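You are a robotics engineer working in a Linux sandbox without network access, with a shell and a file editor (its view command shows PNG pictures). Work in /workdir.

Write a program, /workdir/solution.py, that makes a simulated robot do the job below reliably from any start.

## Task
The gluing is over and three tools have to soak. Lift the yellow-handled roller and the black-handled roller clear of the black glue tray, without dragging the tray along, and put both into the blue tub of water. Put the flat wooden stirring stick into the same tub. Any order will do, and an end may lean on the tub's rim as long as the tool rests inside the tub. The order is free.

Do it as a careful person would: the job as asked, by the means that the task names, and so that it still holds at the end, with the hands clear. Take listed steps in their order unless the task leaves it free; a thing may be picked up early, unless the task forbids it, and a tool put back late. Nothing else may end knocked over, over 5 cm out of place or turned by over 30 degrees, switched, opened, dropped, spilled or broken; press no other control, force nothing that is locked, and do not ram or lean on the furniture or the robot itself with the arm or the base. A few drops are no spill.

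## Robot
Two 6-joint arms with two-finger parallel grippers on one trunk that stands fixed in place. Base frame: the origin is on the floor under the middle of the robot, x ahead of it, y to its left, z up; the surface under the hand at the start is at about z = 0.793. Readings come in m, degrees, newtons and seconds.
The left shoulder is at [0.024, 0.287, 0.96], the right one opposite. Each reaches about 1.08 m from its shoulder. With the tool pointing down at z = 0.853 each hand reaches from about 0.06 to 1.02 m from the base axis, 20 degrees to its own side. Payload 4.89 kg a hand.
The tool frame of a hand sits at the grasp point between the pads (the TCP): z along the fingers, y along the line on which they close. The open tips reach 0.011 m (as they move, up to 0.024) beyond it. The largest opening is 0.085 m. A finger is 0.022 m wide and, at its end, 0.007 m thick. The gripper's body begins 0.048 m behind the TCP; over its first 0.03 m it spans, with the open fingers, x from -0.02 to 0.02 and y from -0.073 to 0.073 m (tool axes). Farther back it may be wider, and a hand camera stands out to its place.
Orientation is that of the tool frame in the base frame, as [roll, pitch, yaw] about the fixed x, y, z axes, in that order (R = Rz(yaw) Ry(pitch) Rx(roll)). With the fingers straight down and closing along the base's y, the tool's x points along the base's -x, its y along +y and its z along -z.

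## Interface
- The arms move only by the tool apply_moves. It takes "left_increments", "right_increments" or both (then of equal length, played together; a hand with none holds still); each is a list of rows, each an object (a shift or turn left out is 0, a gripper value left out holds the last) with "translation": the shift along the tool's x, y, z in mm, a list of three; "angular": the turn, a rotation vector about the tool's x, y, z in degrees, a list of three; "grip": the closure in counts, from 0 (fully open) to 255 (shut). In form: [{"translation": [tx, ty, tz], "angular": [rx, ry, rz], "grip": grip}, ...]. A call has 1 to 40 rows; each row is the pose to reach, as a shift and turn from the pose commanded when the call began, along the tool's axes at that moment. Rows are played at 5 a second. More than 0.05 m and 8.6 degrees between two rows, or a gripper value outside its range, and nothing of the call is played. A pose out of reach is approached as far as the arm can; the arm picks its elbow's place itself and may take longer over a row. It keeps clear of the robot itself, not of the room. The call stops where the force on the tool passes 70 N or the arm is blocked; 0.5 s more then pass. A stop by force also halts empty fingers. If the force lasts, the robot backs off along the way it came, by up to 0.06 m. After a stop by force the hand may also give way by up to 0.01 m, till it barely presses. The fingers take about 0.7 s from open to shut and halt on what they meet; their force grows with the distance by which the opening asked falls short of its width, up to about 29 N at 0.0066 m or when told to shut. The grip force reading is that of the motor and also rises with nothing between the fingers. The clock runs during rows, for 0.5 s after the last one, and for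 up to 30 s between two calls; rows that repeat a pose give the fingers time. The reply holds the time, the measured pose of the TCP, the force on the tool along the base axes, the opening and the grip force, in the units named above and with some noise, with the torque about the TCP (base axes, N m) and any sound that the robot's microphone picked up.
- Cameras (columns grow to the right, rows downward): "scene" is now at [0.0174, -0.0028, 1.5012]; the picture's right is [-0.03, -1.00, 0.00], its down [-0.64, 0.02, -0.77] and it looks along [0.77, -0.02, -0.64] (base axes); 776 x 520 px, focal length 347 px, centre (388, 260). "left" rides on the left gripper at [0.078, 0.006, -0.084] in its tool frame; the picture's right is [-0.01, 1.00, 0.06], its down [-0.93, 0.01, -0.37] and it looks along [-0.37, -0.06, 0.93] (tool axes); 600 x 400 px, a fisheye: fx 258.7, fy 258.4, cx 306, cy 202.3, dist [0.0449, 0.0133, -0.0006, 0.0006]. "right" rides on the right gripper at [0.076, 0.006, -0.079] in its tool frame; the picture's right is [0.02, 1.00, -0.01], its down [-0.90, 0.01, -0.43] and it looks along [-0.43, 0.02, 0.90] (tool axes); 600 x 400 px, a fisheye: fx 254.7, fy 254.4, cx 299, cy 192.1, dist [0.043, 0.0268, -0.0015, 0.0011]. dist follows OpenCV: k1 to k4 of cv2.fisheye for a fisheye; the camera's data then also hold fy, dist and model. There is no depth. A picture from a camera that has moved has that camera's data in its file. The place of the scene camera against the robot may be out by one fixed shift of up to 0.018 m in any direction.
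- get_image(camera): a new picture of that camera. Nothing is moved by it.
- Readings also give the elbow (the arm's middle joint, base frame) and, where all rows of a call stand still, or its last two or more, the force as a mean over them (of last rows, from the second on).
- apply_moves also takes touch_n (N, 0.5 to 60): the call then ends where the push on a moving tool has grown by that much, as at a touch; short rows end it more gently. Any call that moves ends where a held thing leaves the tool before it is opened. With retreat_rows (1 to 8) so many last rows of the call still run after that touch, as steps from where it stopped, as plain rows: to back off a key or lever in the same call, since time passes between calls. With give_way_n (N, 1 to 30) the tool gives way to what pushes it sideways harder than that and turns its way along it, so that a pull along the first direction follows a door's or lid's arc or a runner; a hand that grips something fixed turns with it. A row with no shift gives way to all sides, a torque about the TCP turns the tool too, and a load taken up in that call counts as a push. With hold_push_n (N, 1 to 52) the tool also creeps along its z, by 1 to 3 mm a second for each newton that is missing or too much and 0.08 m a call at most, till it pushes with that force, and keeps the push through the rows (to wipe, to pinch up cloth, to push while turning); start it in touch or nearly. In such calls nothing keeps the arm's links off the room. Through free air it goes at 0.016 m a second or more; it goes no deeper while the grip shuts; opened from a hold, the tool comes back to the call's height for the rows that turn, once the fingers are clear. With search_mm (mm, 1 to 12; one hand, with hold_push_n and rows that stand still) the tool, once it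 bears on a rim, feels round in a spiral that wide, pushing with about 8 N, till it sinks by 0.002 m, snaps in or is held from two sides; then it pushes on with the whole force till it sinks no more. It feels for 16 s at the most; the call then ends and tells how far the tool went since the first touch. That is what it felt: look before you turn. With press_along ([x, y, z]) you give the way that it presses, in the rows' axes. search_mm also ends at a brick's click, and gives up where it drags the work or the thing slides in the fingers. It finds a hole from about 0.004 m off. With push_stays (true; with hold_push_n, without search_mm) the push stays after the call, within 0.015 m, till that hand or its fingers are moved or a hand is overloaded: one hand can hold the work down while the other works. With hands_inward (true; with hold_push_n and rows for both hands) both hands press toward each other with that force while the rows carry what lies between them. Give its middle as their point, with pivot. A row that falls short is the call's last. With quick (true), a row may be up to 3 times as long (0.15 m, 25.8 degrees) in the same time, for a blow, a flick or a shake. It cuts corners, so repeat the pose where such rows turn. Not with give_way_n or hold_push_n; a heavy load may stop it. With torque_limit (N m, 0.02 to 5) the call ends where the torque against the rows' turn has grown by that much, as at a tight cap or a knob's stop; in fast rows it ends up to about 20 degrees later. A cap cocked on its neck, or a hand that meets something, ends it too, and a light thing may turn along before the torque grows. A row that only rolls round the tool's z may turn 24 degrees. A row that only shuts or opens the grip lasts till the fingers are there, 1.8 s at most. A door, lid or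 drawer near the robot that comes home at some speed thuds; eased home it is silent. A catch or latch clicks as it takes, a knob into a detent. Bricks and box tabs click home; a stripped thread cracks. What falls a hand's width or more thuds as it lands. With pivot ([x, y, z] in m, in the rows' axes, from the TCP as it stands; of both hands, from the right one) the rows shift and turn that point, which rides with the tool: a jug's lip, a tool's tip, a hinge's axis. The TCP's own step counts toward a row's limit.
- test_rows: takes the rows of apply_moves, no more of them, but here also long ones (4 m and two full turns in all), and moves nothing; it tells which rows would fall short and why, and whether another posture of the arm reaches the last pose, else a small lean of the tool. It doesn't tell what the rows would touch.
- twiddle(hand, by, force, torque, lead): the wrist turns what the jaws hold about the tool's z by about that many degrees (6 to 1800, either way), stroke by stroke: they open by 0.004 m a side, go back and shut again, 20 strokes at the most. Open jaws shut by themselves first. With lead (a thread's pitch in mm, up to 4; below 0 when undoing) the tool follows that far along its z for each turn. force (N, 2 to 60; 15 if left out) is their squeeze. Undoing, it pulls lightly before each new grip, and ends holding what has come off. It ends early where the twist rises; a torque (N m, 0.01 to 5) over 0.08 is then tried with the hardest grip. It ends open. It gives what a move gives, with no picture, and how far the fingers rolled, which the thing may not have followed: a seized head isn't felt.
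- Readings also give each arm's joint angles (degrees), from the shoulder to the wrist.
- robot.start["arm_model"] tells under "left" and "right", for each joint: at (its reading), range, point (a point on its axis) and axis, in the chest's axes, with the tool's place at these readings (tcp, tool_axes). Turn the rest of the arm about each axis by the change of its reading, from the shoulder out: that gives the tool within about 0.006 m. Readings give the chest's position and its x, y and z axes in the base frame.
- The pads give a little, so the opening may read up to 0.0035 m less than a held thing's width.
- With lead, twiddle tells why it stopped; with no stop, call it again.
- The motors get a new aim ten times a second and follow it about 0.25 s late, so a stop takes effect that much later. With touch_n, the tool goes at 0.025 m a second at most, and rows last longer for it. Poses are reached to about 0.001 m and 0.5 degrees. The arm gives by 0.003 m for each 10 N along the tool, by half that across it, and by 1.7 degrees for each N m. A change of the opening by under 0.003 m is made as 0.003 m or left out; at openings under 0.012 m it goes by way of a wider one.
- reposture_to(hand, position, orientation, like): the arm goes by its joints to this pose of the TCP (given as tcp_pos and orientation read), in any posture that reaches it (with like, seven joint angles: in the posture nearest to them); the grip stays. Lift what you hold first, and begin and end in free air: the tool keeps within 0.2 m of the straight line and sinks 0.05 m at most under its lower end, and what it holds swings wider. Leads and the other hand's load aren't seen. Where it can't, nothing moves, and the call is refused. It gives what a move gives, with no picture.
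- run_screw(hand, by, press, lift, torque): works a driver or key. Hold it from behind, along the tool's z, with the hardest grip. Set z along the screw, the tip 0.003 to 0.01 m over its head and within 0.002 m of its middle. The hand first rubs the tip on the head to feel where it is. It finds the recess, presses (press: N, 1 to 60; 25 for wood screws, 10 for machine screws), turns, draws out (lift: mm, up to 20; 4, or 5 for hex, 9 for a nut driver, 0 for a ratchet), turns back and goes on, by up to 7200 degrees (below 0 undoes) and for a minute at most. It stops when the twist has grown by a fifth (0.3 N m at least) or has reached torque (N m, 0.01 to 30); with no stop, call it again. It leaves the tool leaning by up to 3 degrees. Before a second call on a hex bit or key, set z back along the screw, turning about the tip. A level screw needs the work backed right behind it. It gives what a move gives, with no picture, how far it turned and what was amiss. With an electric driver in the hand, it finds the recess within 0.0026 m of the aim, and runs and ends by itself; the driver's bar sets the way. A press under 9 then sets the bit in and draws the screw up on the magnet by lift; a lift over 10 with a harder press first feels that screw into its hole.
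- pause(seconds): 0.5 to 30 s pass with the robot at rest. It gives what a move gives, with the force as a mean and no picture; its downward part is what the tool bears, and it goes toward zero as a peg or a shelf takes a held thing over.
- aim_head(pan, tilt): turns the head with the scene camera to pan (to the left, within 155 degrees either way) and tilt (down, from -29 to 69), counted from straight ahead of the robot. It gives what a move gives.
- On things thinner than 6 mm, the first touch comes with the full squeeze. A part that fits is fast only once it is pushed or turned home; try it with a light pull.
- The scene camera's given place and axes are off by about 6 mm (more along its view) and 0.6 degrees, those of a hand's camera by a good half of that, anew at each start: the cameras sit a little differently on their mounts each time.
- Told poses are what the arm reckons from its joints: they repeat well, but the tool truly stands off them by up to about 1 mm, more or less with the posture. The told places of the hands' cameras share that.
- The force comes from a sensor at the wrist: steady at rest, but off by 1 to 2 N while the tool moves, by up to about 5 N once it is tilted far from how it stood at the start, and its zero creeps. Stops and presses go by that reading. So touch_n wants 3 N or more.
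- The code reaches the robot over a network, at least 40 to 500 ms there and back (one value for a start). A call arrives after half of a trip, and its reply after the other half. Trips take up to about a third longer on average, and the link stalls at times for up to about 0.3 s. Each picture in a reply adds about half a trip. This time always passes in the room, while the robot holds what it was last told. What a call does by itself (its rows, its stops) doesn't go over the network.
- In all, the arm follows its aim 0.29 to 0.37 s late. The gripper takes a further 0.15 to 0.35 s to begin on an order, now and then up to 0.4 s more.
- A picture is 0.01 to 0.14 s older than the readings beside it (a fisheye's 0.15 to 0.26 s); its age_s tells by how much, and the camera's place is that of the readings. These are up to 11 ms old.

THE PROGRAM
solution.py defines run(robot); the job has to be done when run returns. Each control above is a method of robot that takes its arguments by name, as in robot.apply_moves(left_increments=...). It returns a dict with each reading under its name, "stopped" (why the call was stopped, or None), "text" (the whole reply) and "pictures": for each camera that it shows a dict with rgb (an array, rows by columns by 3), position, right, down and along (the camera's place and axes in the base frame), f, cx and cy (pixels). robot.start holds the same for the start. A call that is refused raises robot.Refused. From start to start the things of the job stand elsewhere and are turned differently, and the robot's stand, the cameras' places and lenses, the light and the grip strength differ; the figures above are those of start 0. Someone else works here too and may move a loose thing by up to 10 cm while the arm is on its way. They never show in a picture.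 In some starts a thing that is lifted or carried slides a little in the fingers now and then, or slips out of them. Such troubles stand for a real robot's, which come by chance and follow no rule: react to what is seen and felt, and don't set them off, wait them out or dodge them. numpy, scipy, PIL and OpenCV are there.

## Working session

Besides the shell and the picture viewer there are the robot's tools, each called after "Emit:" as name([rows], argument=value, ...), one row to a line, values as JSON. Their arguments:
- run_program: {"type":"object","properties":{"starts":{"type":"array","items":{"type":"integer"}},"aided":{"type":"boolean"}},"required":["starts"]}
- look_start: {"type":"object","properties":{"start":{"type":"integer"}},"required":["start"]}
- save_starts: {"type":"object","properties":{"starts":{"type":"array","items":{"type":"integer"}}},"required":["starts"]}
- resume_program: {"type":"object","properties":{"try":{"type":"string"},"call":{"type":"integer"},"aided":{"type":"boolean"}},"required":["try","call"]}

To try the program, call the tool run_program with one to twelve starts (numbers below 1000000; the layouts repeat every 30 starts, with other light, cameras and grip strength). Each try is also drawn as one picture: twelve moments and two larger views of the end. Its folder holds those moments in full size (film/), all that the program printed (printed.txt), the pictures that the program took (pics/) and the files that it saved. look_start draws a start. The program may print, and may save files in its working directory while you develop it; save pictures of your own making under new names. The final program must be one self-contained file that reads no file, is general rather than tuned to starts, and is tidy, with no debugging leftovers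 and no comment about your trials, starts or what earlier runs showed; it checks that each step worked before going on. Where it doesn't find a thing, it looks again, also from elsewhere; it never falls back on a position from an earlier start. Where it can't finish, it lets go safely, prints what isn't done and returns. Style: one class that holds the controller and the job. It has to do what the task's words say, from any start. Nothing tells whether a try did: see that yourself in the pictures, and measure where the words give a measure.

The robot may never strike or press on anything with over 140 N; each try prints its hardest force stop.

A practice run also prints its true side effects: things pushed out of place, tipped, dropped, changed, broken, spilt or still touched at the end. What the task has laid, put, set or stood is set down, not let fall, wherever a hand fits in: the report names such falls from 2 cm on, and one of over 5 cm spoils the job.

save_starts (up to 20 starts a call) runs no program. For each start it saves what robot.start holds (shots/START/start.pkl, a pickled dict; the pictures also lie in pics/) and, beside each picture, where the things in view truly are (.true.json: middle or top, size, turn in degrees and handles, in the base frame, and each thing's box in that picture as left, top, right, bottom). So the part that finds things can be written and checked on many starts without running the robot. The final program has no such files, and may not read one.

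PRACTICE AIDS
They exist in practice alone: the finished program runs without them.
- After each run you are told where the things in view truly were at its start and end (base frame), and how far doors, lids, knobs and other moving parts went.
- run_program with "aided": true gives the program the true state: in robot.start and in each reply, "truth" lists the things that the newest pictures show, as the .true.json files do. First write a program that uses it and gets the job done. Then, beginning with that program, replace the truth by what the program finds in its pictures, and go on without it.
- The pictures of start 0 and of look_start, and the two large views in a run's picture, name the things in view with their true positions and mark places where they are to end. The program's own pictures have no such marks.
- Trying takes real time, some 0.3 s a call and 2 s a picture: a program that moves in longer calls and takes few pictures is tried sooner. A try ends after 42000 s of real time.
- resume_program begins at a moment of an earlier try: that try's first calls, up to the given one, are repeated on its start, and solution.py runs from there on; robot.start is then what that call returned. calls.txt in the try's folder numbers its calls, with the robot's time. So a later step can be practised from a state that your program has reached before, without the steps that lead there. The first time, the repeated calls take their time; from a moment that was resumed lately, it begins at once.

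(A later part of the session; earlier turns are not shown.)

```bash
cd /workdir; cat dev/head.py
```

```text
"""Put the stirring stick and the two glue rollers into the rinsing tub.

A pose is [x, y, z, heading, pitch, roll] in metres and degrees, with x ahead,
y to the left and z up; a positive pitch lowers the x axis.  A hand's x points
away from its camera, and a roller's x from the middle of its handle to its nap.
Things are found by fitting their outlines and colours to the cameras' pictures.
"""
from itertools import product
from types import SimpleNamespace

import cv2
import numpy as np
from scipy.spatial import cKDTree
from scipy.spatial.transform import Rotation

SIDE = {"left": 1, "right": -1}
HAND_TO_TOOL = np.diag([-1.0, 1.0, -1.0])
FULL_OPENING = 0.0853
FINGER_HALF_WIDTH = 0.011
ROUGH_BENCH_HEIGHT = 0.793
TRAVEL_HEIGHT = 0.33                     # over the bench: the fingers clear the gift box
TRAVEL_REACH = 0.79                      # from the shoulder, at that height
ROCKING_ANGLE = 25
SKIMMING_HEIGHT = 0.0075                 # of the finger tips: they pass over a stick that has slipped out
ATTEMPTS = 4                             # for each tool in each of two rounds

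TOOLS = ("stick", "black", "yellow")
LABELS = {"tub": "the tub", "stick": "the stirring stick",
          "black": "the black-handled roller", "yellow": "the yellow-handled roller"}
STRADDLE = {"stick": 0.030, "black": 0.042, "yellow": 0.042}       # opening of the fingers round each tool

TUB_HALF = np.array([0.097, 0.077])      # inside, along and across
TUB_LIP = 0.005
TUB_HEIGHT = 0.080
WATER_LEVEL = -0.046                     # from the rim
STICK_HALF = np.array([0.095, 0.009, 0.002])
HANDLE_HALF = 0.058
HANDLE_RADIUS = 0.009
NAP_REACH = 0.187                        # from the handle's middle to the nap's axis
NAP_RADIUS = 0.017
NAP_HALF = {"black": 0.049, "yellow": 0.024}
BOX_HALF = np.array([0.134, 0.136, 0.136])      # the pink gift box

COLOURS = ("blue", "not blue", "yellow", "black", "pale", "wood", "ground", "pink")
CELL = 0.002                             # of the level maps that are scanned for things
MAP_HEADINGS = np.arange(0, 180, 15)


# ---------------------------------------------------------------- geometry

def wrap(angle, period=360.0):
    return (angle + period / 2) % period - period / 2


def ramp(value, low, high):
    return np.clip((value - low) / (high - low), 0.0, 1.0)


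def unit(vectors):
    return vectors / (np.linalg.norm(vectors, axis=-1, keepdims=True) + 1e-9)


def ahead(headings):
    angles = np.radians(headings)
    return np.stack([np.cos(angles), np.sin(angles), 0 * angles], -1)


def pose_at(point, heading=0.0, pitch=0.0, roll=0.0):
    return np.array([*point, heading, pitch, roll], float)


def at_height(pose, z):
    return np.array([*pose[:2], z, *pose[3:]], float)


def raised(poses, height):
    return poses + pose_at((0, 0, height))


def axes_of(poses):
    angles = poses[..., 3:]
    return Rotation.from_euler("ZYX", angles.reshape(-1, 3), degrees=True).as_matrix().reshape(*angles.shape, 3)


def pose_from(points, axes):
    return np.concatenate([points, Rotation.from_matrix(axes).as_euler("ZYX", degrees=True)], -1)


def placed(pose, points):
    """Points of a thing's own frame, in the frame that its pose is given in."""
    return np.asarray(points, float) @ axes_of(pose).T + pose[:3]


def placed_at_each(poses, points):
    return points @ np.swapaxes(axes_of(poses), -1, -2) + poses[..., None, :3]


def local(pose, points):
    return (np.asarray(points, float) - pose[:3]) @ axes_of(pose)


def compose(outer, inner):
    return pose_from(axes_of(outer) @ inner[:3] + outer[..., :3], axes_of(outer) @ axes_of(inner))


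def invert(pose):
    return pose_from(local(pose, np.zeros(3)), axes_of(pose).T)


def along_path(corners, spacing):
    """Points along a polyline, no farther apart than spacing."""
    corners = np.asarray(corners, float)
    parts = [np.linspace(a, b, int(np.ceil(np.linalg.norm((b - a)[:3]) / spacing)), endpoint=False)
             for a, b in zip(corners, corners[1:])]
    return np.vstack(parts + [corners[-1:]])


def tip_reach(opening):
    """How far the finger tips stand beyond the grasp point."""
    return np.interp(opening, [0.0, 0.018, 0.030, 0.040, 0.055, FULL_OPENING],
                     [0.0245, 0.0242, 0.0236, 0.0227, 0.0203, 0.011])


# ---------------------------------------------------------------- shapes
# An outline is a table of short strokes.  Columns: both ends (6), the axis of a
# round part (3), both ends' offsets across the line of sight (2) and along it
# (2), the normal of the face that has to be in sight (3) and a weight.

def sharp_edge(corners, spacing, weight=1.0, facing=(0, 0, 0)):
    points = along_path(corners, spacing)
    return [[*a, *b, *unit(b - a), 0, 0, 0, 0, *facing, weight] for a, b in zip(points, points[1:])]


def round_sides(corners, spacing, weight=1.0):
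    """Both silhouettes of a round part; each corner is x, y, z and radius."""
    points = along_path(corners, spacing)
    return [[*a[:3], *b[:3], *unit((b - a)[:3]), side * a[3], side * b[3], 0, 0, 0, 0, 0, weight]
            for a, b in zip(points, points[1:]) for side in (1, -1)]


def round_end(centre, outward, radius, weight=1.0):
    angles = np.radians([-50, -15, 15, 50])
    return [[*centre, *centre, *outward, *radius * np.sin(pair), *radius * np.cos(pair), 0, 0, 0, weight]
            for pair in zip(angles, angles[1:])]


def patch(colour, corners, spacing, weight):
    points = along_path(corners, spacing)
    return [[*point, COLOURS.index(colour), weight / len(points)] for point in points]


def shape(strokes, patches):
    return SimpleNamespace(strokes=np.float32(strokes), patches=np.float32(patches).reshape(-1, 5))


def rectangle(half, z=0.0):
    return [(half[0] * a, half[1] * b, z) for a, b in ((1, 1), (-1, 1), (-1, -1), (1, -1), (1, 1))]


def fingers_shape():
    """The pads of the open hand, as its own camera sees them."""
    strokes, patches = [], []
    for side in (1, -1):
        inner, outer = side * FULL_OPENING / 2, side * (FULL_OPENING / 2 + 0.007)
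        strokes += sharp_edge([(0.011, inner, 0.024), (0.011, inner, -0.011),
                               (-0.011, inner, -0.011), (-0.011, outer, -0.011)], 0.0025)
        strokes += sharp_edge([(-0.011, outer, -0.011), (-0.011, outer, 0.0265),
                               (-0.011, inner, 0.0265)], 0.0025, 0.5)
        patches += patch("black", [(0.004, inner, -0.006), (0.004, inner, 0.020)], 0.005, 0.1)
    return shape(strokes, patches)


def tub_shape():
    """The tub about the middle of its rim."""
    strokes = sharp_edge(rectangle(TUB_HALF + TUB_LIP), 0.016) + sharp_edge(rectangle(TUB_HALF), 0.016, 0.6)
    foot = np.array(rectangle(TUB_HALF + 0.003, -TUB_HEIGHT))
    for a, b in zip(foot, foot[1:]):
        strokes += sharp_edge([a, b], 0.024, facing=unit((a + b) * [1, 1, 0]))
    return shape(strokes, patch("blue", rectangle(TUB_HALF + TUB_LIP / 2), 0.03, 0.35)
                 + patch("blue", rectangle(TUB_HALF - 0.008), 0.04, 0.35)
                 + patch("not blue", rectangle(TUB_HALF + TUB_LIP * 1.4), 0.03, 0.25))


def stick_shape():
    length, width, top = STICK_HALF
    strokes, patches = [], patch("wood", [(-0.085, 0, top), (0.085, 0, top)], 0.02, 0.3)
    for sign in (1, -1):
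        strokes += sharp_edge([(0.007 - length, sign * width, top), (length - 0.007, sign * width, top)], 0.008)
        strokes += sharp_edge([(sign * length, -0.004, top), (sign * length, 0.004, top)], 0.003, 1.5)
        for end in (1, -1):      # a line that runs on past the end is not the stick
            strokes += sharp_edge([(end * (length + 0.008), sign * width, top),
                                   (end * (length + 0.032), sign * width, top)], 0.009, -0.7)
        patches += patch("ground", [(-0.08, sign * 0.018, 0), (0.08, sign * 0.018, 0)], 0.03, 0.1)
    return shape(strokes, patches)


def bar_shape():
    """The stick's middle line, which has to end where the stick does."""
    beyond = [stroke for end in (1, -1) for stroke in sharp_edge([(end * 0.1, 0, 0), (end * 0.123, 0, 0)], 0.008, -1.9)]
    return shape(sharp_edge([(-0.09, 0, 0), (0.09, 0, 0)], 0.008) + beyond, [])


def roller_parts(colour):
    """Handle, wire and nap as lines of x, y, z and radius."""
    half = NAP_HALF[colour]
    handle = [(-HANDLE_HALF, 0, 0, 0.007), (0, 0, 0, 0.012), (HANDLE_HALF, 0, 0, 0.008)]
    wire = [(x, y, 0, 0.002) for x, y in
            ((HANDLE_HALF, 0), (0.112, 0), (0.152, -half - 0.013), (NAP_REACH - 0.005, -half - 0.013))]
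    nap = [(NAP_REACH, -half, 0, NAP_RADIUS), (NAP_REACH, half, 0, NAP_RADIUS)]
    return handle, wire, nap


def roller_shape(colour):
    handle, wire, nap = roller_parts(colour)
    strokes = round_sides(handle, 0.01) + round_sides(wire, 0.014, 0.8) + round_sides(nap, 0.0125)
    strokes += round_end(handle[0][:3], (-1, 0, 0), handle[0][3], 1.5)
    strokes += round_end(handle[-1][:3], (1, 0, 0), handle[-1][3])
    strokes += round_end(nap[0][:3], (0, -1, 0), NAP_RADIUS) + round_end(nap[1][:3], (0, 1, 0), NAP_RADIUS)
    inset = NAP_HALF[colour] - 0.008
    return shape(strokes, patch(colour, [(-0.052, 0, 0), (0.052, 0, 0)], 0.011, 0.6)
                 + patch("pale", [(NAP_REACH, -inset, 0), (NAP_REACH, inset, 0)], 0.012, 0.2))


def box_shape():
    """The gift box about its middle, with its open side at the back."""
    depth, width, height = BOX_HALF
    mouth = [(-depth, y, z) for y, z, _ in rectangle((width, height))]
    strokes = sharp_edge(mouth, 0.02) + sharp_edge(rectangle((depth, width), height), 0.03)
    for side in (1, -1):
        strokes += sharp_edge([(-depth, side * width, -height), (depth, side * width, -height),
                               (depth, side * width, height)], 0.03, facing=(0, side, 0))
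    return shape(strokes, patch("pink", rectangle(BOX_HALF - 0.015, height), 0.04, 0.4)
                 + patch("pink", [(-depth, -0.12, 0.003 - height), (-depth, 0.12, 0.003 - height)], 0.02, 0.2))


SHAPES = {"fingers": fingers_shape(), "box": box_shape(), "tub": tub_shape(), "stick": stick_shape(),
          "bar": bar_shape(), "black": roller_shape("black"), "yellow": roller_shape("yellow")}


# ---------------------------------------------------------------- vision

def to_pixels(view, rays):
    """Columns and rows of directions that are given in the camera's axes."""
    x, y, z = np.moveaxis(rays, -1, 0)
    if view.dist is None:
        scale = 1 / np.maximum(z, 1e-4)
    else:
        radius = np.hypot(x, y) + 1e-9
        angle = np.arctan2(radius, z)
        square = np.minimum(angle * angle, 2.5)
        k1, k2, k3, k4 = view.dist
        scale = angle * (1 + square * (k1 + square * (k2 + square * (k3 + square * k4)))) / radius
    return ((view.cx + view.fx * x * scale).astype(np.float32),
            (view.cy + view.fy * y * scale).astype(np.float32))


def project(view, points):
    return to_pixels(view, (points - view.eye) @ view.axes)


def sample(image, pixels):
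    return cv2.remap(image, *pixels, cv2.INTER_LINEAR)


def level_grid(centre, half, z, cell):
    """Points of a level rectangle; rows run along x and columns along y."""
    x, y = np.meshgrid(*(np.arange(c - h, c + h, cell) for c, h in zip(centre, half)), indexing="ij")
    return np.dstack([x, y, np.full_like(x, z)])


def tint(rgb):
    """Log brightness, red against green, and yellow against blue."""
    red, green, blue = np.moveaxis(np.log(rgb + 12.0), -1, 0)
    return np.stack([(red + green + blue) / 3, red - green, (red + green) / 2 - blue], -1)


def unlikeness(tints, others):
    return np.sqrt((tints - np.float32(others)) ** 2 @ np.float32([0.09, 1, 1]))


def blueness(tints):
    return ramp(-tints[..., 1] - 0.5 * tints[..., 2], 0.32, 0.45)


def colour_maps(rgb, bench_tint):
    """How well each pixel suits each of COLOURS, judged against the bench's own colour."""
    tints = tint(cv2.GaussianBlur(rgb, (0, 0), 0.8)) - bench_tint
    light, red, yellow = np.moveaxis(tints, -1, 0)
    blue = blueness(tints)
    wood = ramp(abs(red - 0.005), 0.155, 0.095) * ramp(abs(yellow - 0.11), 0.30, 0.21) * ramp(light, -0.8, -0.5)
    maps = {"blue": blue, "not blue": 1 - blue, "wood": wood, "ground": np.maximum(blue, wood),
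            "yellow": ramp(yellow - 2 * np.maximum(red - 0.2, 0), 0.28, 0.48),
            "black": ramp(light, -0.2, -0.55) * ramp(yellow, 0.2, 0.0) * (1 - blue),
            "pale": ramp(light, -0.45, 0.0) * (1 - blue),
            "pink": ramp(red, 0.02, 0.1) * ramp(yellow, -0.12, -0.24)}
    return np.dstack([maps[name] for name in COLOURS]).astype(np.float32)


def edge_field(rgb, blur, valid):
    """Doubled direction (a unit vector) and strength over the grain of the edge at each pixel."""
    smooth = cv2.GaussianBlur(rgb, (0, 0), blur)
    dx, dy = cv2.Scharr(smooth, -1, 1, 0, scale=1 / 32), cv2.Scharr(smooth, -1, 0, 1, scale=1 / 32)
    doubled = np.dstack([(dy * dy - dx * dx).sum(2), -2 * (dx * dy).sum(2)])
    strength = np.sqrt(np.linalg.norm(doubled, axis=2))
    grain = np.percentile(strength[valid > 0.5], 30) if (valid > 0.5).any() else 0.0
    return unit(doubled), (strength / (0.6 + 1.5 * grain))[..., None]


def edge_maps(rgb, valid):
    """Edges for a wide search, for judging a fit and for polishing it."""
    direction, strength = edge_field(rgb, 1.0, valid)
    plain = direction * strength ** 2 / (1 + strength ** 2)
    return {"wide": cv2.GaussianBlur(plain, (0, 0), 2.5), "plain": plain,
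            "sharp": direction * np.log1p(strength ** 2) / 4}


def outline(strokes, eyes):
    """Ends of the strokes as seen from each of the eyes, and whether they face that eye."""
    ends, axis = strokes[:, :6].reshape(-1, 2, 3), strokes[:, 6:9]
    sight = ends.mean(1) - eyes[:, None]
    across = unit(np.cross(axis, sight))
    behind = np.cross(axis, across) * np.sign((axis * sight).sum(-1, keepdims=True))
    points = (ends + strokes[:, 9:11, None] * across[:, :, None] + strokes[:, 11:13, None] * behind[:, :, None])
    return points, (strokes[:, 13:16] * sight).sum(-1) <= 0


def evidence(view, form, poses, edges):
    """For each pose: edge agreement, edge weight in sight, colour agreement, colour weight in sight."""
    turned = np.swapaxes(axes_of(poses), 1, 2)
    eyes = (turned @ (view.eye - poses[:, :3])[..., None])[..., 0].astype(np.float32)
    cameras = (turned @ view.axes).astype(np.float32)
    points, facing = outline(form.strokes, eyes)
    column, row = to_pixels(view, (points.reshape(len(poses), -1, 3) - eyes[:, None]) @ cameras)
    middle = (column[:, ::2] + column[:, 1::2]) / 2, (row[:, ::2] + row[:, 1::2]) / 2
    dx, dy = column[:, ::2] - column[:, 1::2], row[:, ::2] - row[:, 1::2]
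    field = sample(view.edges[edges], middle)
    agreement = (field[..., 0] * (dx * dx - dy * dy) + field[..., 1] * 2 * dx * dy) / (dx * dx + dy * dy + 1e-6)
    weight = form.strokes[:, 16]
    agreement = np.where(weight < 0, np.maximum(agreement, 0), agreement)
    weight = weight * facing * sample(view.valid, middle) / weight[weight > 0].sum()

    spots = to_pixels(view, (form.patches[:, :3] - eyes[:, None]) @ cameras)
    suits = np.zeros_like(spots[0])
    for index in np.unique(form.patches[:, 3]).astype(int):
        own = form.patches[:, 3] == index
        suits[:, own] = sample(view.colours[index], spots)[:, own]
    share = form.patches[:, 4] * sample(view.valid, spots)
    return np.array([(agreement * weight).sum(1), np.maximum(weight, 0).sum(1), (suits * share).sum(1), share.sum(1)])


def merit(views, form, poses, edges):
    """Agreement beyond chance, so that what is out of sight counts neither way."""
    edge, edge_seen, colour, colour_seen = np.mean([evidence(view, form, poses, edges) for view in views], 0)
    return edge - 0.15 * edge_seen + colour - 0.5 * colour_seen


def judge(views, name, pose):
    """A sighting: the pose with its merit, its mean agreements and the share that was in sight."""
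    form = SHAPES[name]
    edge, edge_seen, colour, colour_seen = np.mean([evidence(view, form, pose[None], "plain")[:, 0]
                                                    for view in views], 0)
    return SimpleNamespace(pose=pose, merit=merit(views, form, pose[None], "plain")[0], seen=edge_seen,
                           edge=edge / max(edge_seen, 0.1), colour=colour / max(colour_seen, 0.05))


def climb(views, name, pose, spread, edges, rounds, anchor=None, slack=None):
    """Evolve a pose toward the best merit; slack is how far it may cheaply stray from the anchor."""
    random = np.random.default_rng(0)
    spread = np.asarray(spread, float)
    covariance, best, best_value = np.eye(6), pose, -np.inf
    shares = np.log(12.5 / np.arange(1, 13))
    shares /= shares.sum()
    for _ in range(rounds):
        steps = random.standard_normal((80, 6)) @ np.linalg.cholesky(covariance + 1e-9 * np.eye(6)).T
        steps[0] = 0
        poses = pose + steps * spread
        values = merit(views, SHAPES[name], poses, edges)
        if anchor is not None:
            values -= 0.01 * (((poses - anchor) / slack) ** 2).sum(1)
        order = np.argsort(-values)[:len(shares)]
        if values[order[0]] > best_value:
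            best, best_value = poses[order[0]], values[order[0]]
        covariance = 0.4 * covariance + 0.6 * (steps[order].T * shares) @ steps[order]
        pose = shares @ poses[order]
    return best


def fit(views, name, guess, spread):
    """Refine a guess that may be out by about spread in each of its six figures."""
    spread = np.asarray(spread, float)
    slack = 2 * spread + 1e-6
    starts = (guess, climb(views, name, guess, spread, "wide", 10, guess, slack))
    poses = [climb(views, name, start, spread * 0.4, "plain", 10, guess, slack) for start in starts]
    pose = max(poses, key=lambda pose: judge(views, name, pose).merit)
    return judge(views, name, climb(views, name, pose, spread * 0.15, "sharp", 12, guess, slack))


def best_sighting(sightings):
    return max(sightings, key=lambda sighting: sighting.merit)


def best_fit(views, name, guesses, spread):
    return best_sighting(fit(views, name, guess, spread) for guess in guesses)


def convincing(sighting, edge=0.65, colour=0.75, seen=0.25):
    return sighting.edge > edge and sighting.colour > colour and sighting.seen > seen


def best_of(views, name, poses, count):
    """The likeliest of many poses."""
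    values = np.concatenate([merit(views, SHAPES[name], part, "wide")
                             for part in np.array_split(poses, len(poses) // 2000 + 1)])
    return poses[np.argsort(-values)[:count]]


def edge_layers(rgb, valid):
    """For each of MAP_HEADINGS: where a level map shows an edge that runs that way."""
    direction, strength = edge_field(rgb, 0.7, valid)
    field = direction * strength ** 2 / (1 + strength ** 2)
    return [cv2.dilate(field @ np.float32(ahead(180 - 2 * heading)[:2]), np.ones((2, 2))) - 0.25
            for heading in MAP_HEADINGS]


def bar_layer(tints, heading):
    """Where a level map shows the middle of a wooden bar: lighter than its margins, on the same ground both sides."""
    def shifted(image, offset):
        return cv2.warpAffine(image, np.column_stack([np.eye(2), offset[1::-1] / CELL]), image.shape[1::-1])

    smooth = np.mean([shifted(tints, step * ahead(heading)) for step in np.linspace(-0.006, 0.006, 5)], 0)
    top, margin, shade, ground = (np.array([shifted(smooth, side * offset * ahead(heading + 90)) for side in (1, -1)])
                                  for offset in (0.004, 0.0105, 0.013, 0.020))
    warmth = np.float32([1, 0, 0.5])
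    rise = (top @ warmth - np.minimum(margin @ warmth, shade @ warmth)).min(0)
    wooden = ramp(unlikeness(smooth, (0.1, 0.02, 0.05)), 0.26, 0.18) * ramp(unlikeness(*top), 0.14, 0.07)
    on_bench = ramp(unlikeness(ground, 0).max(0), 0.2, 0.11) * ramp(unlikeness(*ground), 0.16, 0.08)
    return ramp(rise, 0, 0.03) * wooden * np.maximum(on_bench, blueness(ground).min(0))


def scan(view, name, centre, half, z, count):
    """The likeliest level poses of a thing at height z within a rectangle, and how well each of them matches."""
    form = SHAPES[name]
    ends, facing = outline(form.strokes, np.array([[0, 0, 9.0]]))
    ends, weights = ends[0, facing[0]], form.strokes[facing[0], 16]
    weights = np.r_[weights / weights[weights > 0].sum(), form.patches[:, 4]]
    border = int(np.linalg.norm(ends, axis=2).max() / CELL) + 2
    grid = level_grid(centre, np.add(half, border * CELL), z, CELL)
    pixels = project(view, grid)
    rgb = sample(cv2.GaussianBlur(view.rgb, (0, 0), 0.7), pixels)
    valid = cv2.erode(sample(view.valid, pixels), np.ones((3, 3)))
    if name == "bar":
        layers = [bar_layer(tint(rgb) - view.bench_tint, heading) for heading in MAP_HEADINGS]
    else:
        layers = edge_layers(rgb, valid) + [sample(colour, pixels) - 0.5 for colour in view.colours]
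    layers = np.float32(layers) * valid
    rows, columns = np.subtract(valid.shape, 2 * border)
    turns = ([(heading, 0, roll) for heading in range(-180, 180, 3) for roll in (0, 180)] if name in NAP_HALF
             else [(heading, 0, 0) for heading in range(-90, 90, 2)])
    best = np.full((rows, columns), -9, np.float32)
    best_turn = np.zeros((rows, columns), int)
    for index, turn in enumerate(turns):
        pose = pose_at((0, 0, 0), *turn)
        turned = placed(pose, ends)
        kinds = np.r_[abs((turned[:, 1] - turned[:, 0]) @ ahead(MAP_HEADINGS).T).argmax(1),
                      len(MAP_HEADINGS) + form.patches[:, 3]]
        offsets = np.round(np.vstack([turned.mean(1), placed(pose, form.patches[:, :3])])[:, :2] / CELL) + border
        total = np.zeros((rows, columns), np.float32)
        for kind, (i, j), weight in zip(kinds.astype(int), offsets.astype(int), weights):
            cv2.scaleAdd(layers[kind, i:i + rows, j:j + columns], float(weight), total, total)
        best_turn[total > best] = index
        np.maximum(best, total, out=best)
    poses, matches = [], []
    for _ in range(count):
        i, j = np.unravel_index(best.argmax(), best.shape)
        poses.append(pose_at(grid[i + border, j + border], *turns[best_turn[i, j]]))
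        matches.append(best[i, j])
        cv2.circle(best, (int(j), int(i)), 8, -9, -1)
    return poses, matches


def search_stick(view, centre, half, bench):
    """The stick is nearly of the bench's colour, so its likeness to a bar stands in for its colour."""
    sightings = []
    for height in (0, TUB_HEIGHT):
        for guess, match in zip(*scan(view, "bar", centre, half, bench + height + 2 * STICK_HALF[2], 3)):
            sighting = fit([view], "stick", guess, (0.004, 0.004, 0.004, 2, 3, 0))
            sighting.colour, sighting.merit = match, match + sighting.edge * sighting.seen
            sightings.append(sighting)
    return best_sighting(sightings)


def search(view, name, centre, half, bench):
    """The best sighting of a thing that lies on the bench, in the tray or across the tub."""
    if name == "stick":
        return search_stick(view, centre, half, bench)
    if name == "tub":
        heights, count, spread = TUB_HEIGHT + np.linspace(-0.016, 0.016, 5), 1, (0.003, 0.003, 0.004, 1.5, 0, 0)
    else:
        heights, count, spread = (0.014, 0.053, 0.090), 3, (0.004, 0.004, 0.006, 2, 5, 4)
    guesses = [guess for height in heights for guess in scan(view, name, centre, half, bench + height, count)[0]]
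    return best_fit([view], name, guesses, spread)


def gripper_blocks(opening):
    """Corners of blocks, in the hand's frame, that cover the gripper in its own camera."""
    tip, gap = -tip_reach(opening), opening / 2
    knuckle = [(0.016, gap + 0.002, tip + 0.040), (0.016, gap + 0.034, tip + 0.040),
               (0.021, 0.012, 0.075), (0.021, 0.068, 0.075)]
    blocks = [[(0.011, gap, tip), (0.011, gap + 0.008, tip), (0.011, gap, tip + 0.038),
               (0.011, gap + 0.018, tip + 0.038), (0.008, gap + 0.014, tip + 0.012)], knuckle]
    blocks = [[(front * x, side * y, z) for x, y, z in block for front in (1, -1)]
              for block in blocks for side in (1, -1)]
    return [np.array(block) for block in blocks] + [np.array(list(product((-0.024, 0.03), (-0.04, 0.04), (0.06, 0.075))))]


def make_view(picture, bench_tint, hand=None, opening=None, shift=(0, 0, 0)):
    """A picture prepared for fitting: its camera's place corrected by shift, and its own gripper masked."""
    rgb = picture["rgb"].astype(np.float32)
    fisheye = picture.get("model") == "fisheye"
    view = SimpleNamespace(
        rgb=rgb, hand=hand, eye=np.array(picture["position"], float),
        axes=np.column_stack([picture["right"], picture["down"], picture["along"]]),
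        fx=picture["f"], fy=picture.get("fy", picture["f"]), cx=picture["cx"], cy=picture["cy"],
        dist=[float(k) for k in picture["dist"]] if fisheye else None)
    valid = np.ones(rgb.shape[:2], np.uint8)
    if fisheye:
        lit = np.argwhere(cv2.GaussianBlur(rgb.max(2), (0, 0), 2) > 20)[:, ::-1].astype(np.int32)
        valid = cv2.fillConvexPoly(valid * 0, cv2.convexHull(np.ascontiguousarray(lit)), 1)
    view.eye += shift if hand is None else axes_of(hand) @ shift
    if opening is not None:
        for block in gripper_blocks(opening):
            points = along_path([corner for pair in product(block, block) for corner in pair], 0.01)
            pixels = np.column_stack(project(view, placed(hand, points)))
            cv2.fillConvexPoly(valid, cv2.convexHull(pixels.round().astype(np.int32)), 0)
    view.valid = cv2.erode(valid, np.ones((5, 5)), borderValue=0).astype(np.float32)
    view.edges = edge_maps(rgb, view.valid)
    if bench_tint is None:
        pixels = project(view, level_grid((0.58, -0.05), (0.12, 0.5), ROUGH_BENCH_HEIGHT, 0.005))
        bench_tint = commonest(tint(sample(cv2.blur(rgb, (5, 5)), pixels))[sample(view.valid, pixels) > 0.9])
    view.bench_tint = bench_tint
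    view.colours = cv2.split(colour_maps(rgb, bench_tint))
    return view


def commonest(tints):
    """The middle of the largest cluster of tints."""
    middle = np.median(tints, 0)
    for _ in range(4):
        distance = unlikeness(tints, middle)
        middle = np.median(tints[distance <= np.median(distance)], 0)
    return middle


def seen_from(view, pose):
    """The same view with the frame of that pose as its world."""
    return SimpleNamespace(**{**vars(view), "eye": local(pose, view.eye), "axes": axes_of(pose).T @ view.axes})


def without(view, balls):
    """The same view with all masked that these balls (x, y, z, radius) hide."""
    valid = view.valid.copy()
    shell = unit(np.array(list(product((-1, 0, 1), repeat=3))))
    for ball in balls:
        pixels = np.column_stack(project(view, ball[:3] + (ball[3] + 0.002) * shell))
        cv2.fillConvexPoly(valid, cv2.convexHull(pixels.clip(-3000, 3000).round().astype(np.int32)), 0)
    return SimpleNamespace(**{**vars(view), "valid": valid})


def within_rim(view, tub):
    """The same view with all masked that lies outside the tub's rim."""
    rim = np.column_stack(project(view, placed(tub, along_path(rectangle(TUB_HALF), 0.02))))
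    window = cv2.fillPoly(np.zeros_like(view.valid), [rim.round().astype(np.int32)], 1)
    return SimpleNamespace(**{**vars(view), "valid": view.valid * window})
```

```bash
cd /workdir; sed -n 1,330p dev/job.py
```

```text
# ---------------------------------------------------------------- planning
# Bodies are chains of balls; a ball is x, y, z and radius.

def tool_balls(name):
    if name == "stick":
        return along_path([(-0.089, 0, 0, 0.009), (0.089, 0, 0, 0.009)], 0.015)
    handle, wire, _ = roller_parts(name)
    core = [(NAP_REACH, side * (NAP_HALF[name] - NAP_RADIUS), 0, NAP_RADIUS) for side in (1, -1)]
    corners = [(NAP_REACH + x, y, 0, 0.005) for x, y, _ in rectangle((NAP_RADIUS - 0.005, NAP_HALF[name] - 0.004))[1:]]
    return np.vstack([along_path(part, 0.012) for part in (handle, wire, core)] + corners)


def hand_balls(opening):
    fingers = [[(0, side * (opening / 2 + 0.002), -0.012, 0.012), (0, side * (opening / 2 + 0.016), 0.026, 0.018),
                (0, side * (opening / 10 + 0.043), 0.066, 0.021)] for side in (1, -1)]
    wrist = [(0, 0, 0.09, 0.040), (0, 0, 0.15, 0.052), (0, 0, 0.30, 0.050)]
    camera = [(-0.078, 0, 0.105, 0.034), (-0.05, 0, 0.13, 0.034)]
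    return np.vstack([along_path(part, 0.022) for part in (*fingers, wrist, camera)])


def balls_at(pose, balls):
    return np.column_stack([placed(pose, balls[:, :3]), balls[:, 3]])


def block_distance(points, half):
    """Signed distance from a block or a rectangle about the origin."""
    excess = abs(points) - half
    return np.linalg.norm(np.maximum(excess, 0), axis=-1) + np.minimum(excess.max(-1), 0)


def lack(values, wanted):
    return np.maximum(wanted - values, 0)


def out_of_tub_frame(tub, poses):
    return np.column_stack([placed(tub, poses[:, :3]), poses[:, 3:] + tub[3:]])


def leaning_poses(spacing, turn, least_span):
    """Poses in the tub's frame of a roller with its nap afloat and its handle on the rim, and the span between."""
    steps = [np.linspace(-half, half, int(2 * half / spacing) + 1) for half in TUB_HALF - NAP_RADIUS]
    grid = np.array(list(product(*steps, range(-180, 180, turn))))
    way = ahead(grid[:, 2])[:, :2]
    span = ((TUB_HALF + np.sign(way) * grid[:, :2]) / (abs(way) + 1e-9)).min(1)
    nap_height = WATER_LEVEL + 0.004
    pitch = np.degrees(np.arctan2(HANDLE_RADIUS - nap_height, span))
    naps = np.column_stack([grid[:, :2], nap_height + 0 * span, grid[:, 2], pitch, 0 * span])
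    return compose(naps[span > least_span], pose_at((-NAP_REACH, 0, 0))), span[span > least_span]


def resting_poses(name, roll, soaking):
    """Poses in the tub's frame at which a tool may be let go, and what each of them costs."""
    if name == "stick":
        return np.array([pose_at((0, 0, WATER_LEVEL + 0.002), heading) for heading in (35, -35, 145, -145)]), 0.0
    poses, span = leaning_poses(0.003, 5, 0.145)
    poses[:, 5] = roll
    balls = tool_balls(name)
    head = balls[balls[:, 0] > NAP_REACH - 0.04]
    walls = -block_distance(placed_at_each(poses, head[:, :3])[..., :2], TUB_HALF) - head[:, 3]
    cost = lack(span, 0.18) + 0.004 * np.minimum(abs(wrap(poses[:, 3], 180)), 20)
    neighbour = soaking.get("black", soaking.get("yellow"))
    if neighbour is None:       # to one side, so that the other roller fits in head to tail
        cost -= 0.7 * (poses[:, :3] * axes_of(poses)[:, :, 1]).sum(1)
    else:                       # head to tail, and not from a corner, whence it would slide in
        cost += 0.0006 * lack(abs(wrap(poses[:, 3] - neighbour[3])), 135) + 0.6 * abs(poses[:, 1])
    snug = (walls.min(1) > 0.003) & (walls.min(1) < 0.016)
    return poses[snug], cost[snug]


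def rests_inside(name, pose):
    """Whether a tool at this pose in the tub's frame has its weight in the tub and reaches down into it."""
    low, middle = placed(pose, [(0, 0, 0)] * 2 if name == "stick" else [(NAP_REACH, 0, 0), (HANDLE_HALF, 0, 0)])
    return low[2] < -0.015 and max(block_distance(point[:2], TUB_HALF) for point in (low, middle)) < 0


def grasp_pose(thing, offset, near_heading):
    """The hand astride a thing, offset along it and heading whichever way is nearer."""
    heading = near_heading + wrap(thing[3] - near_heading, 180)
    pitch = np.clip(thing[4] * np.cos(np.radians(heading - thing[3])), -25, 25)
    return raised(pose_at(placed(thing, (offset, 0, 0)), heading, pitch), 0.004)


def steps_between(start, end, step, turn):
    change = end - start
    count = max(1, np.linalg.norm(change[:3]) / step, abs(change[3:]).sum() / turn)
    return list(np.linspace(start, end, int(np.ceil(count)) + 1)[1:])


def nearer_hand(point):
    return "left" if point[1] > 0.03 else "right"


# ---------------------------------------------------------------- the job

class Setback(Exception):
    """A step did not work."""


class SoakingJob:
    """Drives the robot, and keeps track of where things are."""

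    def __init__(self, robot):
        self.robot = robot
        self.readings = robot.start
        self.camera_shift = {camera: np.zeros(3) for camera in ("scene", *SIDE)}
        self.bench_tint = {}
        self.bench = ROUGH_BENCH_HEIGHT
        self.clutter = None         # points of the bench's plane that are not bare bench
        self.box = None
        self.last_seen = {}         # poses of the tub and the tools
        self.soaking = {}           # poses of the tools in the tub, in its frame
        self.held = None            # the load: its first and present pose in the hand, and where it was taken
        self.missed_grips = dict.fromkeys(TOOLS, 0)

    # ---- moving

    def pose(self, hand):
        """The hand's pose, its heading counting whole turns of the wrist."""
        axes = Rotation.from_euler("xyz", self.readings[f"{hand}_orientation"], degrees=True).as_matrix()
        pose = pose_from(self.readings[f"{hand}_tcp_pos"], axes @ HAND_TO_TOOL)
        joints = self.readings[f"{hand}_joint angles"]
        wrist = SIDE[hand] * (joints[-1] - joints[0])
        pose[3] = wrist + wrap(pose[3] - wrist)
        return pose

    def opening(self, hand):
        return self.readings[f"{hand}_grip_width"]

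    def joints(self, hand):
        """Where the arm's joints are, from the shoulder to the wrist."""
        model = self.robot.start["arm_model"][hand]
        points = np.array(model["point"], float)
        turns = np.subtract(self.readings[f"{hand}_joint angles"], model["at"])[:, None] * model["axis"]
        for index in reversed(range(len(points))):
            turn = Rotation.from_rotvec(turns[index], degrees=True)
            points[index:] = turn.apply(points[index:] - points[index]) + points[index]
        return points @ self.readings["chest axes"] + self.readings["chest position"]

    def rows(self, hand, poses):
        """The poses as shifts and turns in the tool's axes; a turn runs on past the half circle."""
        start = self.pose(hand)
        tool = axes_of(start) @ HAND_TO_TOOL
        rows, turn = [], np.zeros(3)
        for pose in poses:
            short = Rotation.from_matrix(tool.T @ axes_of(pose) @ HAND_TO_TOOL).as_rotvec(degrees=True)
            turn = min(short, short - 360 * unit(short), key=lambda option: np.linalg.norm(option - turn))
            rows.append({"translation": (1000 * (pose[:3] - start[:3]) @ tool).tolist(), "angular": turn.tolist()})
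        return {f"{hand}_increments": rows}

    def reaches(self, hand, *waypoints):
        """Whether the arm can follow the waypoints and has some turn of the wrist to spare at their end."""
        spare = pose_at((0, 0, 0), 2)
        path = [self.pose(hand), *waypoints, waypoints[-1] + spare, waypoints[-1] - spare]
        poses = [pose for a, b in zip(path, path[1:]) for pose in steps_between(a, b, 0.3, 60)]
        return f"{hand} hand would fall short" not in self.robot.test_rows(**self.rows(hand, poses))

    def move(self, hand, *waypoints, step=None, touch=None):
        """Go through the waypoints in straight lines, halting at each.  Tells whether a touch ended the move."""
        top_step, turn = (0.025, 6) if self.held else (0.045, 8)
        path = [self.pose(hand), *waypoints]
        poses = [pose for a, b in zip(path, path[1:]) if not np.allclose(a, b)
                 for pose in (*steps_between(a, b, step or top_step, turn), b)]
        return self.play(hand, [*poses, path[-1]], touch)

    def play(self, hand, poses, touch=None):
        """Send one row for each pose, and check that the hand and its load got there."""
        for part in np.array_split(poses, (len(poses) + 39) // 40):
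            self.readings = self.robot.apply_moves(**self.rows(hand, part), **({"touch_n": touch} if touch else {}))
            stopped = self.readings["stopped"]
            if self.held:
                self.check_grip(hand)
            if stopped and "as much as was asked" in stopped:
                return True
            if stopped:
                raise Setback(stopped)
            if np.linalg.norm((self.pose(hand) - part[-1])[:3]) > 0.015:
                raise Setback(f"the {hand} hand did not get where it was sent")
        return False

    def grip(self, hand, opening):
        counts = int(round(255 * (1 - opening / FULL_OPENING)))
        self.readings = self.robot.apply_moves(**{f"{hand}_increments": [{"grip": counts}] * 2})

    def weight_on(self, hand):
        self.readings = self.robot.pause(seconds=1)
        return -self.readings[f"{hand}_mean force"][2]

    def check_grip(self, hand):
        name = self.held.name
        self.last_seen[name] = compose(self.pose(hand), self.held.pose)
        if self.opening(hand) < 0.0015:
            self.held = None
            raise Setback(f"{LABELS[name]} is not in the fingers")
        if not 0.012 < self.opening(hand) < 0.027:
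            raise Setback(f"{LABELS[name]} sits wrongly in the fingers")

    def overhead(self, hand, pose):
        """The upright hand in the free air over a pose, drawn in where the arm is too short for that."""
        arm = pose[:2] - self.joints(hand)[0, :2]
        spot = pose[:2] - unit(arm) * max(0, np.linalg.norm(arm) - TRAVEL_REACH)
        return pose_at((*spot, self.bench + TRAVEL_HEIGHT), pose[3])

    def go_over_top(self, hand, goal):
        start = self.pose(hand)
        if abs((goal - start) / [0.01, 0.01, 0.02, 3, 3, 3]).max() > 1:
            self.move(hand, self.overhead(hand, start), self.overhead(hand, goal), goal)

    def park(self, hand):
        self.go_over_top(hand, pose_at((0.48, SIDE[hand] * 0.62, self.bench + TRAVEL_HEIGHT)))

    def travel(self, hand, goal):
        """Bring an empty hand to a goal by way of the free air, with the other arm out of its way."""
        self.park("left" if hand == "right" else "right")
        self.go_over_top(hand, goal)

    # ---- keeping clear

    def gaps(self, poses, opening):
        """For each pose: how near the hand and its load come to the tub, the rollers in it or the gift box."""
        balls = hand_balls(opening)
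        if self.held:
            balls = np.vstack([balls, balls_at(self.held.pose, tool_balls(self.held.name))])
        points = placed_at_each(poses, balls[:, :3])
        in_tub = local(self.last_seen["tub"], points)
        beside = abs(block_distance(in_tub[..., :2], TUB_HALF + TUB_LIP / 2)) - TUB_LIP / 2
        gaps = np.hypot(np.maximum(beside, 0), np.maximum(in_tub[..., 2], 0))
        for name in NAP_HALF.keys() & self.soaking.keys():
            roller = balls_at(self.soaking[name], tool_balls(name))
            distance, nearest = cKDTree(roller[:, :3]).query(in_tub)
            gaps = np.minimum(gaps, distance - roller[nearest, 3])
        if self.box is not None:
            gaps = np.minimum(gaps, block_distance(local(self.box, points), BOX_HALF) - 0.012)
        return (gaps - balls[:, 3]).min(-1)

    def room(self, points):
        """How far the bare bench extends round each point."""
        return self.clutter.query(points[..., :2])[0]

    def carrying_path(self, hand, end, *onward):
        """A clear way for the loaded hand to the end pose and on from it, or None if there is none in reach."""
        start = self.pose(hand)
        first = at_height(self.overhead(hand, start), end[2])
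        short_turn = wrap(end[3] - start[3])
        for turn in (short_turn, short_turn - np.copysign(360, short_turn)):
            heading = start[3] + turn
            last = [pose_at(pose[:3], heading + wrap(pose[3] - heading), *pose[4:]) for pose in (end, *onward)]
            paths = np.array([
                [first, *(pose_at((x, y + aside, end[2]), start[3] + share * turn, *end[4:]) for share in shares),
                 last[0]]
                for x, y in ((first[:2] + end[:2]) / 2, first[:2], end[:2], self.last_seen["tub"][:2])
                for aside in (0, 0.08, -0.08, 0.18, -0.18) for shares in ((0.5, 0.5), (0, 1))])
            gaps = self.gaps(np.linspace(paths[:, :-1], paths[:, 1:], 20, axis=2), self.opening(hand))
            length = np.linalg.norm(np.diff(paths[..., :3], axis=1), axis=2).sum(1)
            best = np.argmin(length.round(3) + 20 * lack(gaps, 0.02).max((1, 2)) + 60 * lack(gaps, 0.02).mean((1, 2)))
            if gaps[best].min() > min(0.003, gaps[best, 0, 0] - 0.003) and self.reaches(hand, *paths[best, :-1], *last):
                return [*paths[best, :-1], *last]
        return None

    # ---- looking

    def picture(self, camera):
        return self.robot.get_image(camera=camera)["pictures"][camera]

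    def look(self, camera):
        """A new view, with the robot's own hands masked."""
        own_hand = (self.pose(camera), self.opening(camera)) if camera in SIDE else ()
        view = make_view(self.picture(camera), self.bench_tint.get(camera), *own_hand, shift=self.camera_shift[camera])
        self.bench_tint[camera] = view.bench_tint
        return view if own_hand else without(view, np.vstack([self.arm_balls(hand) for hand in SIDE]))

    def arm_balls(self, hand):
        pose = self.pose(hand)
        corners = [(*point, 0.07) for point in (*self.joints(hand)[3:6], placed(pose, (0, 0, 0.25)))]
        return np.vstack([along_path(corners, 0.04), balls_at(pose, hand_balls(self.opening(hand)))])

    def calibrate(self, hand):
        """Find where the hand's camera really sits from how it sees the fingers against the bench."""
        views = []
        for y in (0.24, 0.34):
            self.move(hand, pose_at((0.46, SIDE[hand] * y, self.bench + TRAVEL_HEIGHT), pitch=22))
            view = make_view(self.picture(hand), self.bench_tint.get(hand))
            self.bench_tint[hand] = view.bench_tint
            views.append(seen_from(view, self.pose(hand)))
        fingers = fit(views, "fingers", np.zeros(6), (0.005, 0.005, 0.005, 0, 0, 0))
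        if convincing(fingers, edge=0.45, colour=0.3):
            self.camera_shift[hand] = -fingers.pose[:3]
        self.park(hand)

    def survey(self):
        """Calibrate the cameras, and find the tub, the obstacles and roughly where the tools are."""
        self.readings = self.robot.aim_head(pan=0, tilt=46)
        for hand in SIDE:
            self.calibrate(hand)
        overview = self.look("scene")
        middle, half = (0.65, 0.0), (0.30, 0.62)
        self.last_seen["tub"] = search(overview, "tub", middle, half, self.bench).pose
        self.inspect_tub()
        tub = self.last_seen["tub"]
        self.bench = tub[2] - TUB_HEIGHT
        from_head = search(self.look("scene"), "tub", tub[:2], (0.04, 0.04), self.bench)
        if convincing(from_head, colour=0.6):
            self.camera_shift["scene"] = (tub - from_head.pose)[:3]
            overview.eye += self.camera_shift["scene"]

        stands = np.array([pose_at((x, y, self.bench + BOX_HALF[2]), heading) for x, y, heading in
                           product(np.arange(0.6, 1.15, 0.015), np.arange(-0.7, 0.5, 0.015), range(-30, 31, 6))])
        box = best_fit([overview], "box", best_of([overview], "box", stands, 3), (0.01, 0.01, 0, 3, 0, 0))
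        self.box = box.pose if convincing(box, edge=0.55, colour=0.1) else None
        plane = level_grid(middle, (0.5, 0.9), self.bench, 0.006)
        bare = cv2.medianBlur(sample(overview.colours[COLOURS.index("wood")], project(overview, plane)), 3) > 0.5
        self.clutter = cKDTree(plane[~bare][:, :2])
        for name in TOOLS:
            self.last_seen[name] = search(overview, name, middle, half, self.bench).pose

    def find(self, name):
        """Look for a thing from above where it was last seen and, while in doubt, from all over the bench."""
        hint = np.clip(self.last_seen[name][:2] + (0.04, 0), (0.45, -0.6), (0.85, 0.6))
        spots = sorted(product((0.55, 0.8), (-0.48, -0.16, 0.16, 0.48)), key=lambda spot: np.linalg.norm(spot - hint))
        likely = []
        for spot, heading in [(hint, 0), *((spot, 0) for spot in spots), (hint, 70), (hint, -70)]:
            hand = nearer_hand(spot)
            self.travel(hand, self.overhead(hand, pose_at((*spot, 0), heading)))
            sighting = search(self.look(hand), name, spot, (0.24, 0.26), self.bench)
            if convincing(sighting, edge=0.58, colour=0.6, seen=0.4 if name == "tub" else 0.6):
                likely.append(sighting)
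                if convincing(sighting):
                    break
        if likely:
```

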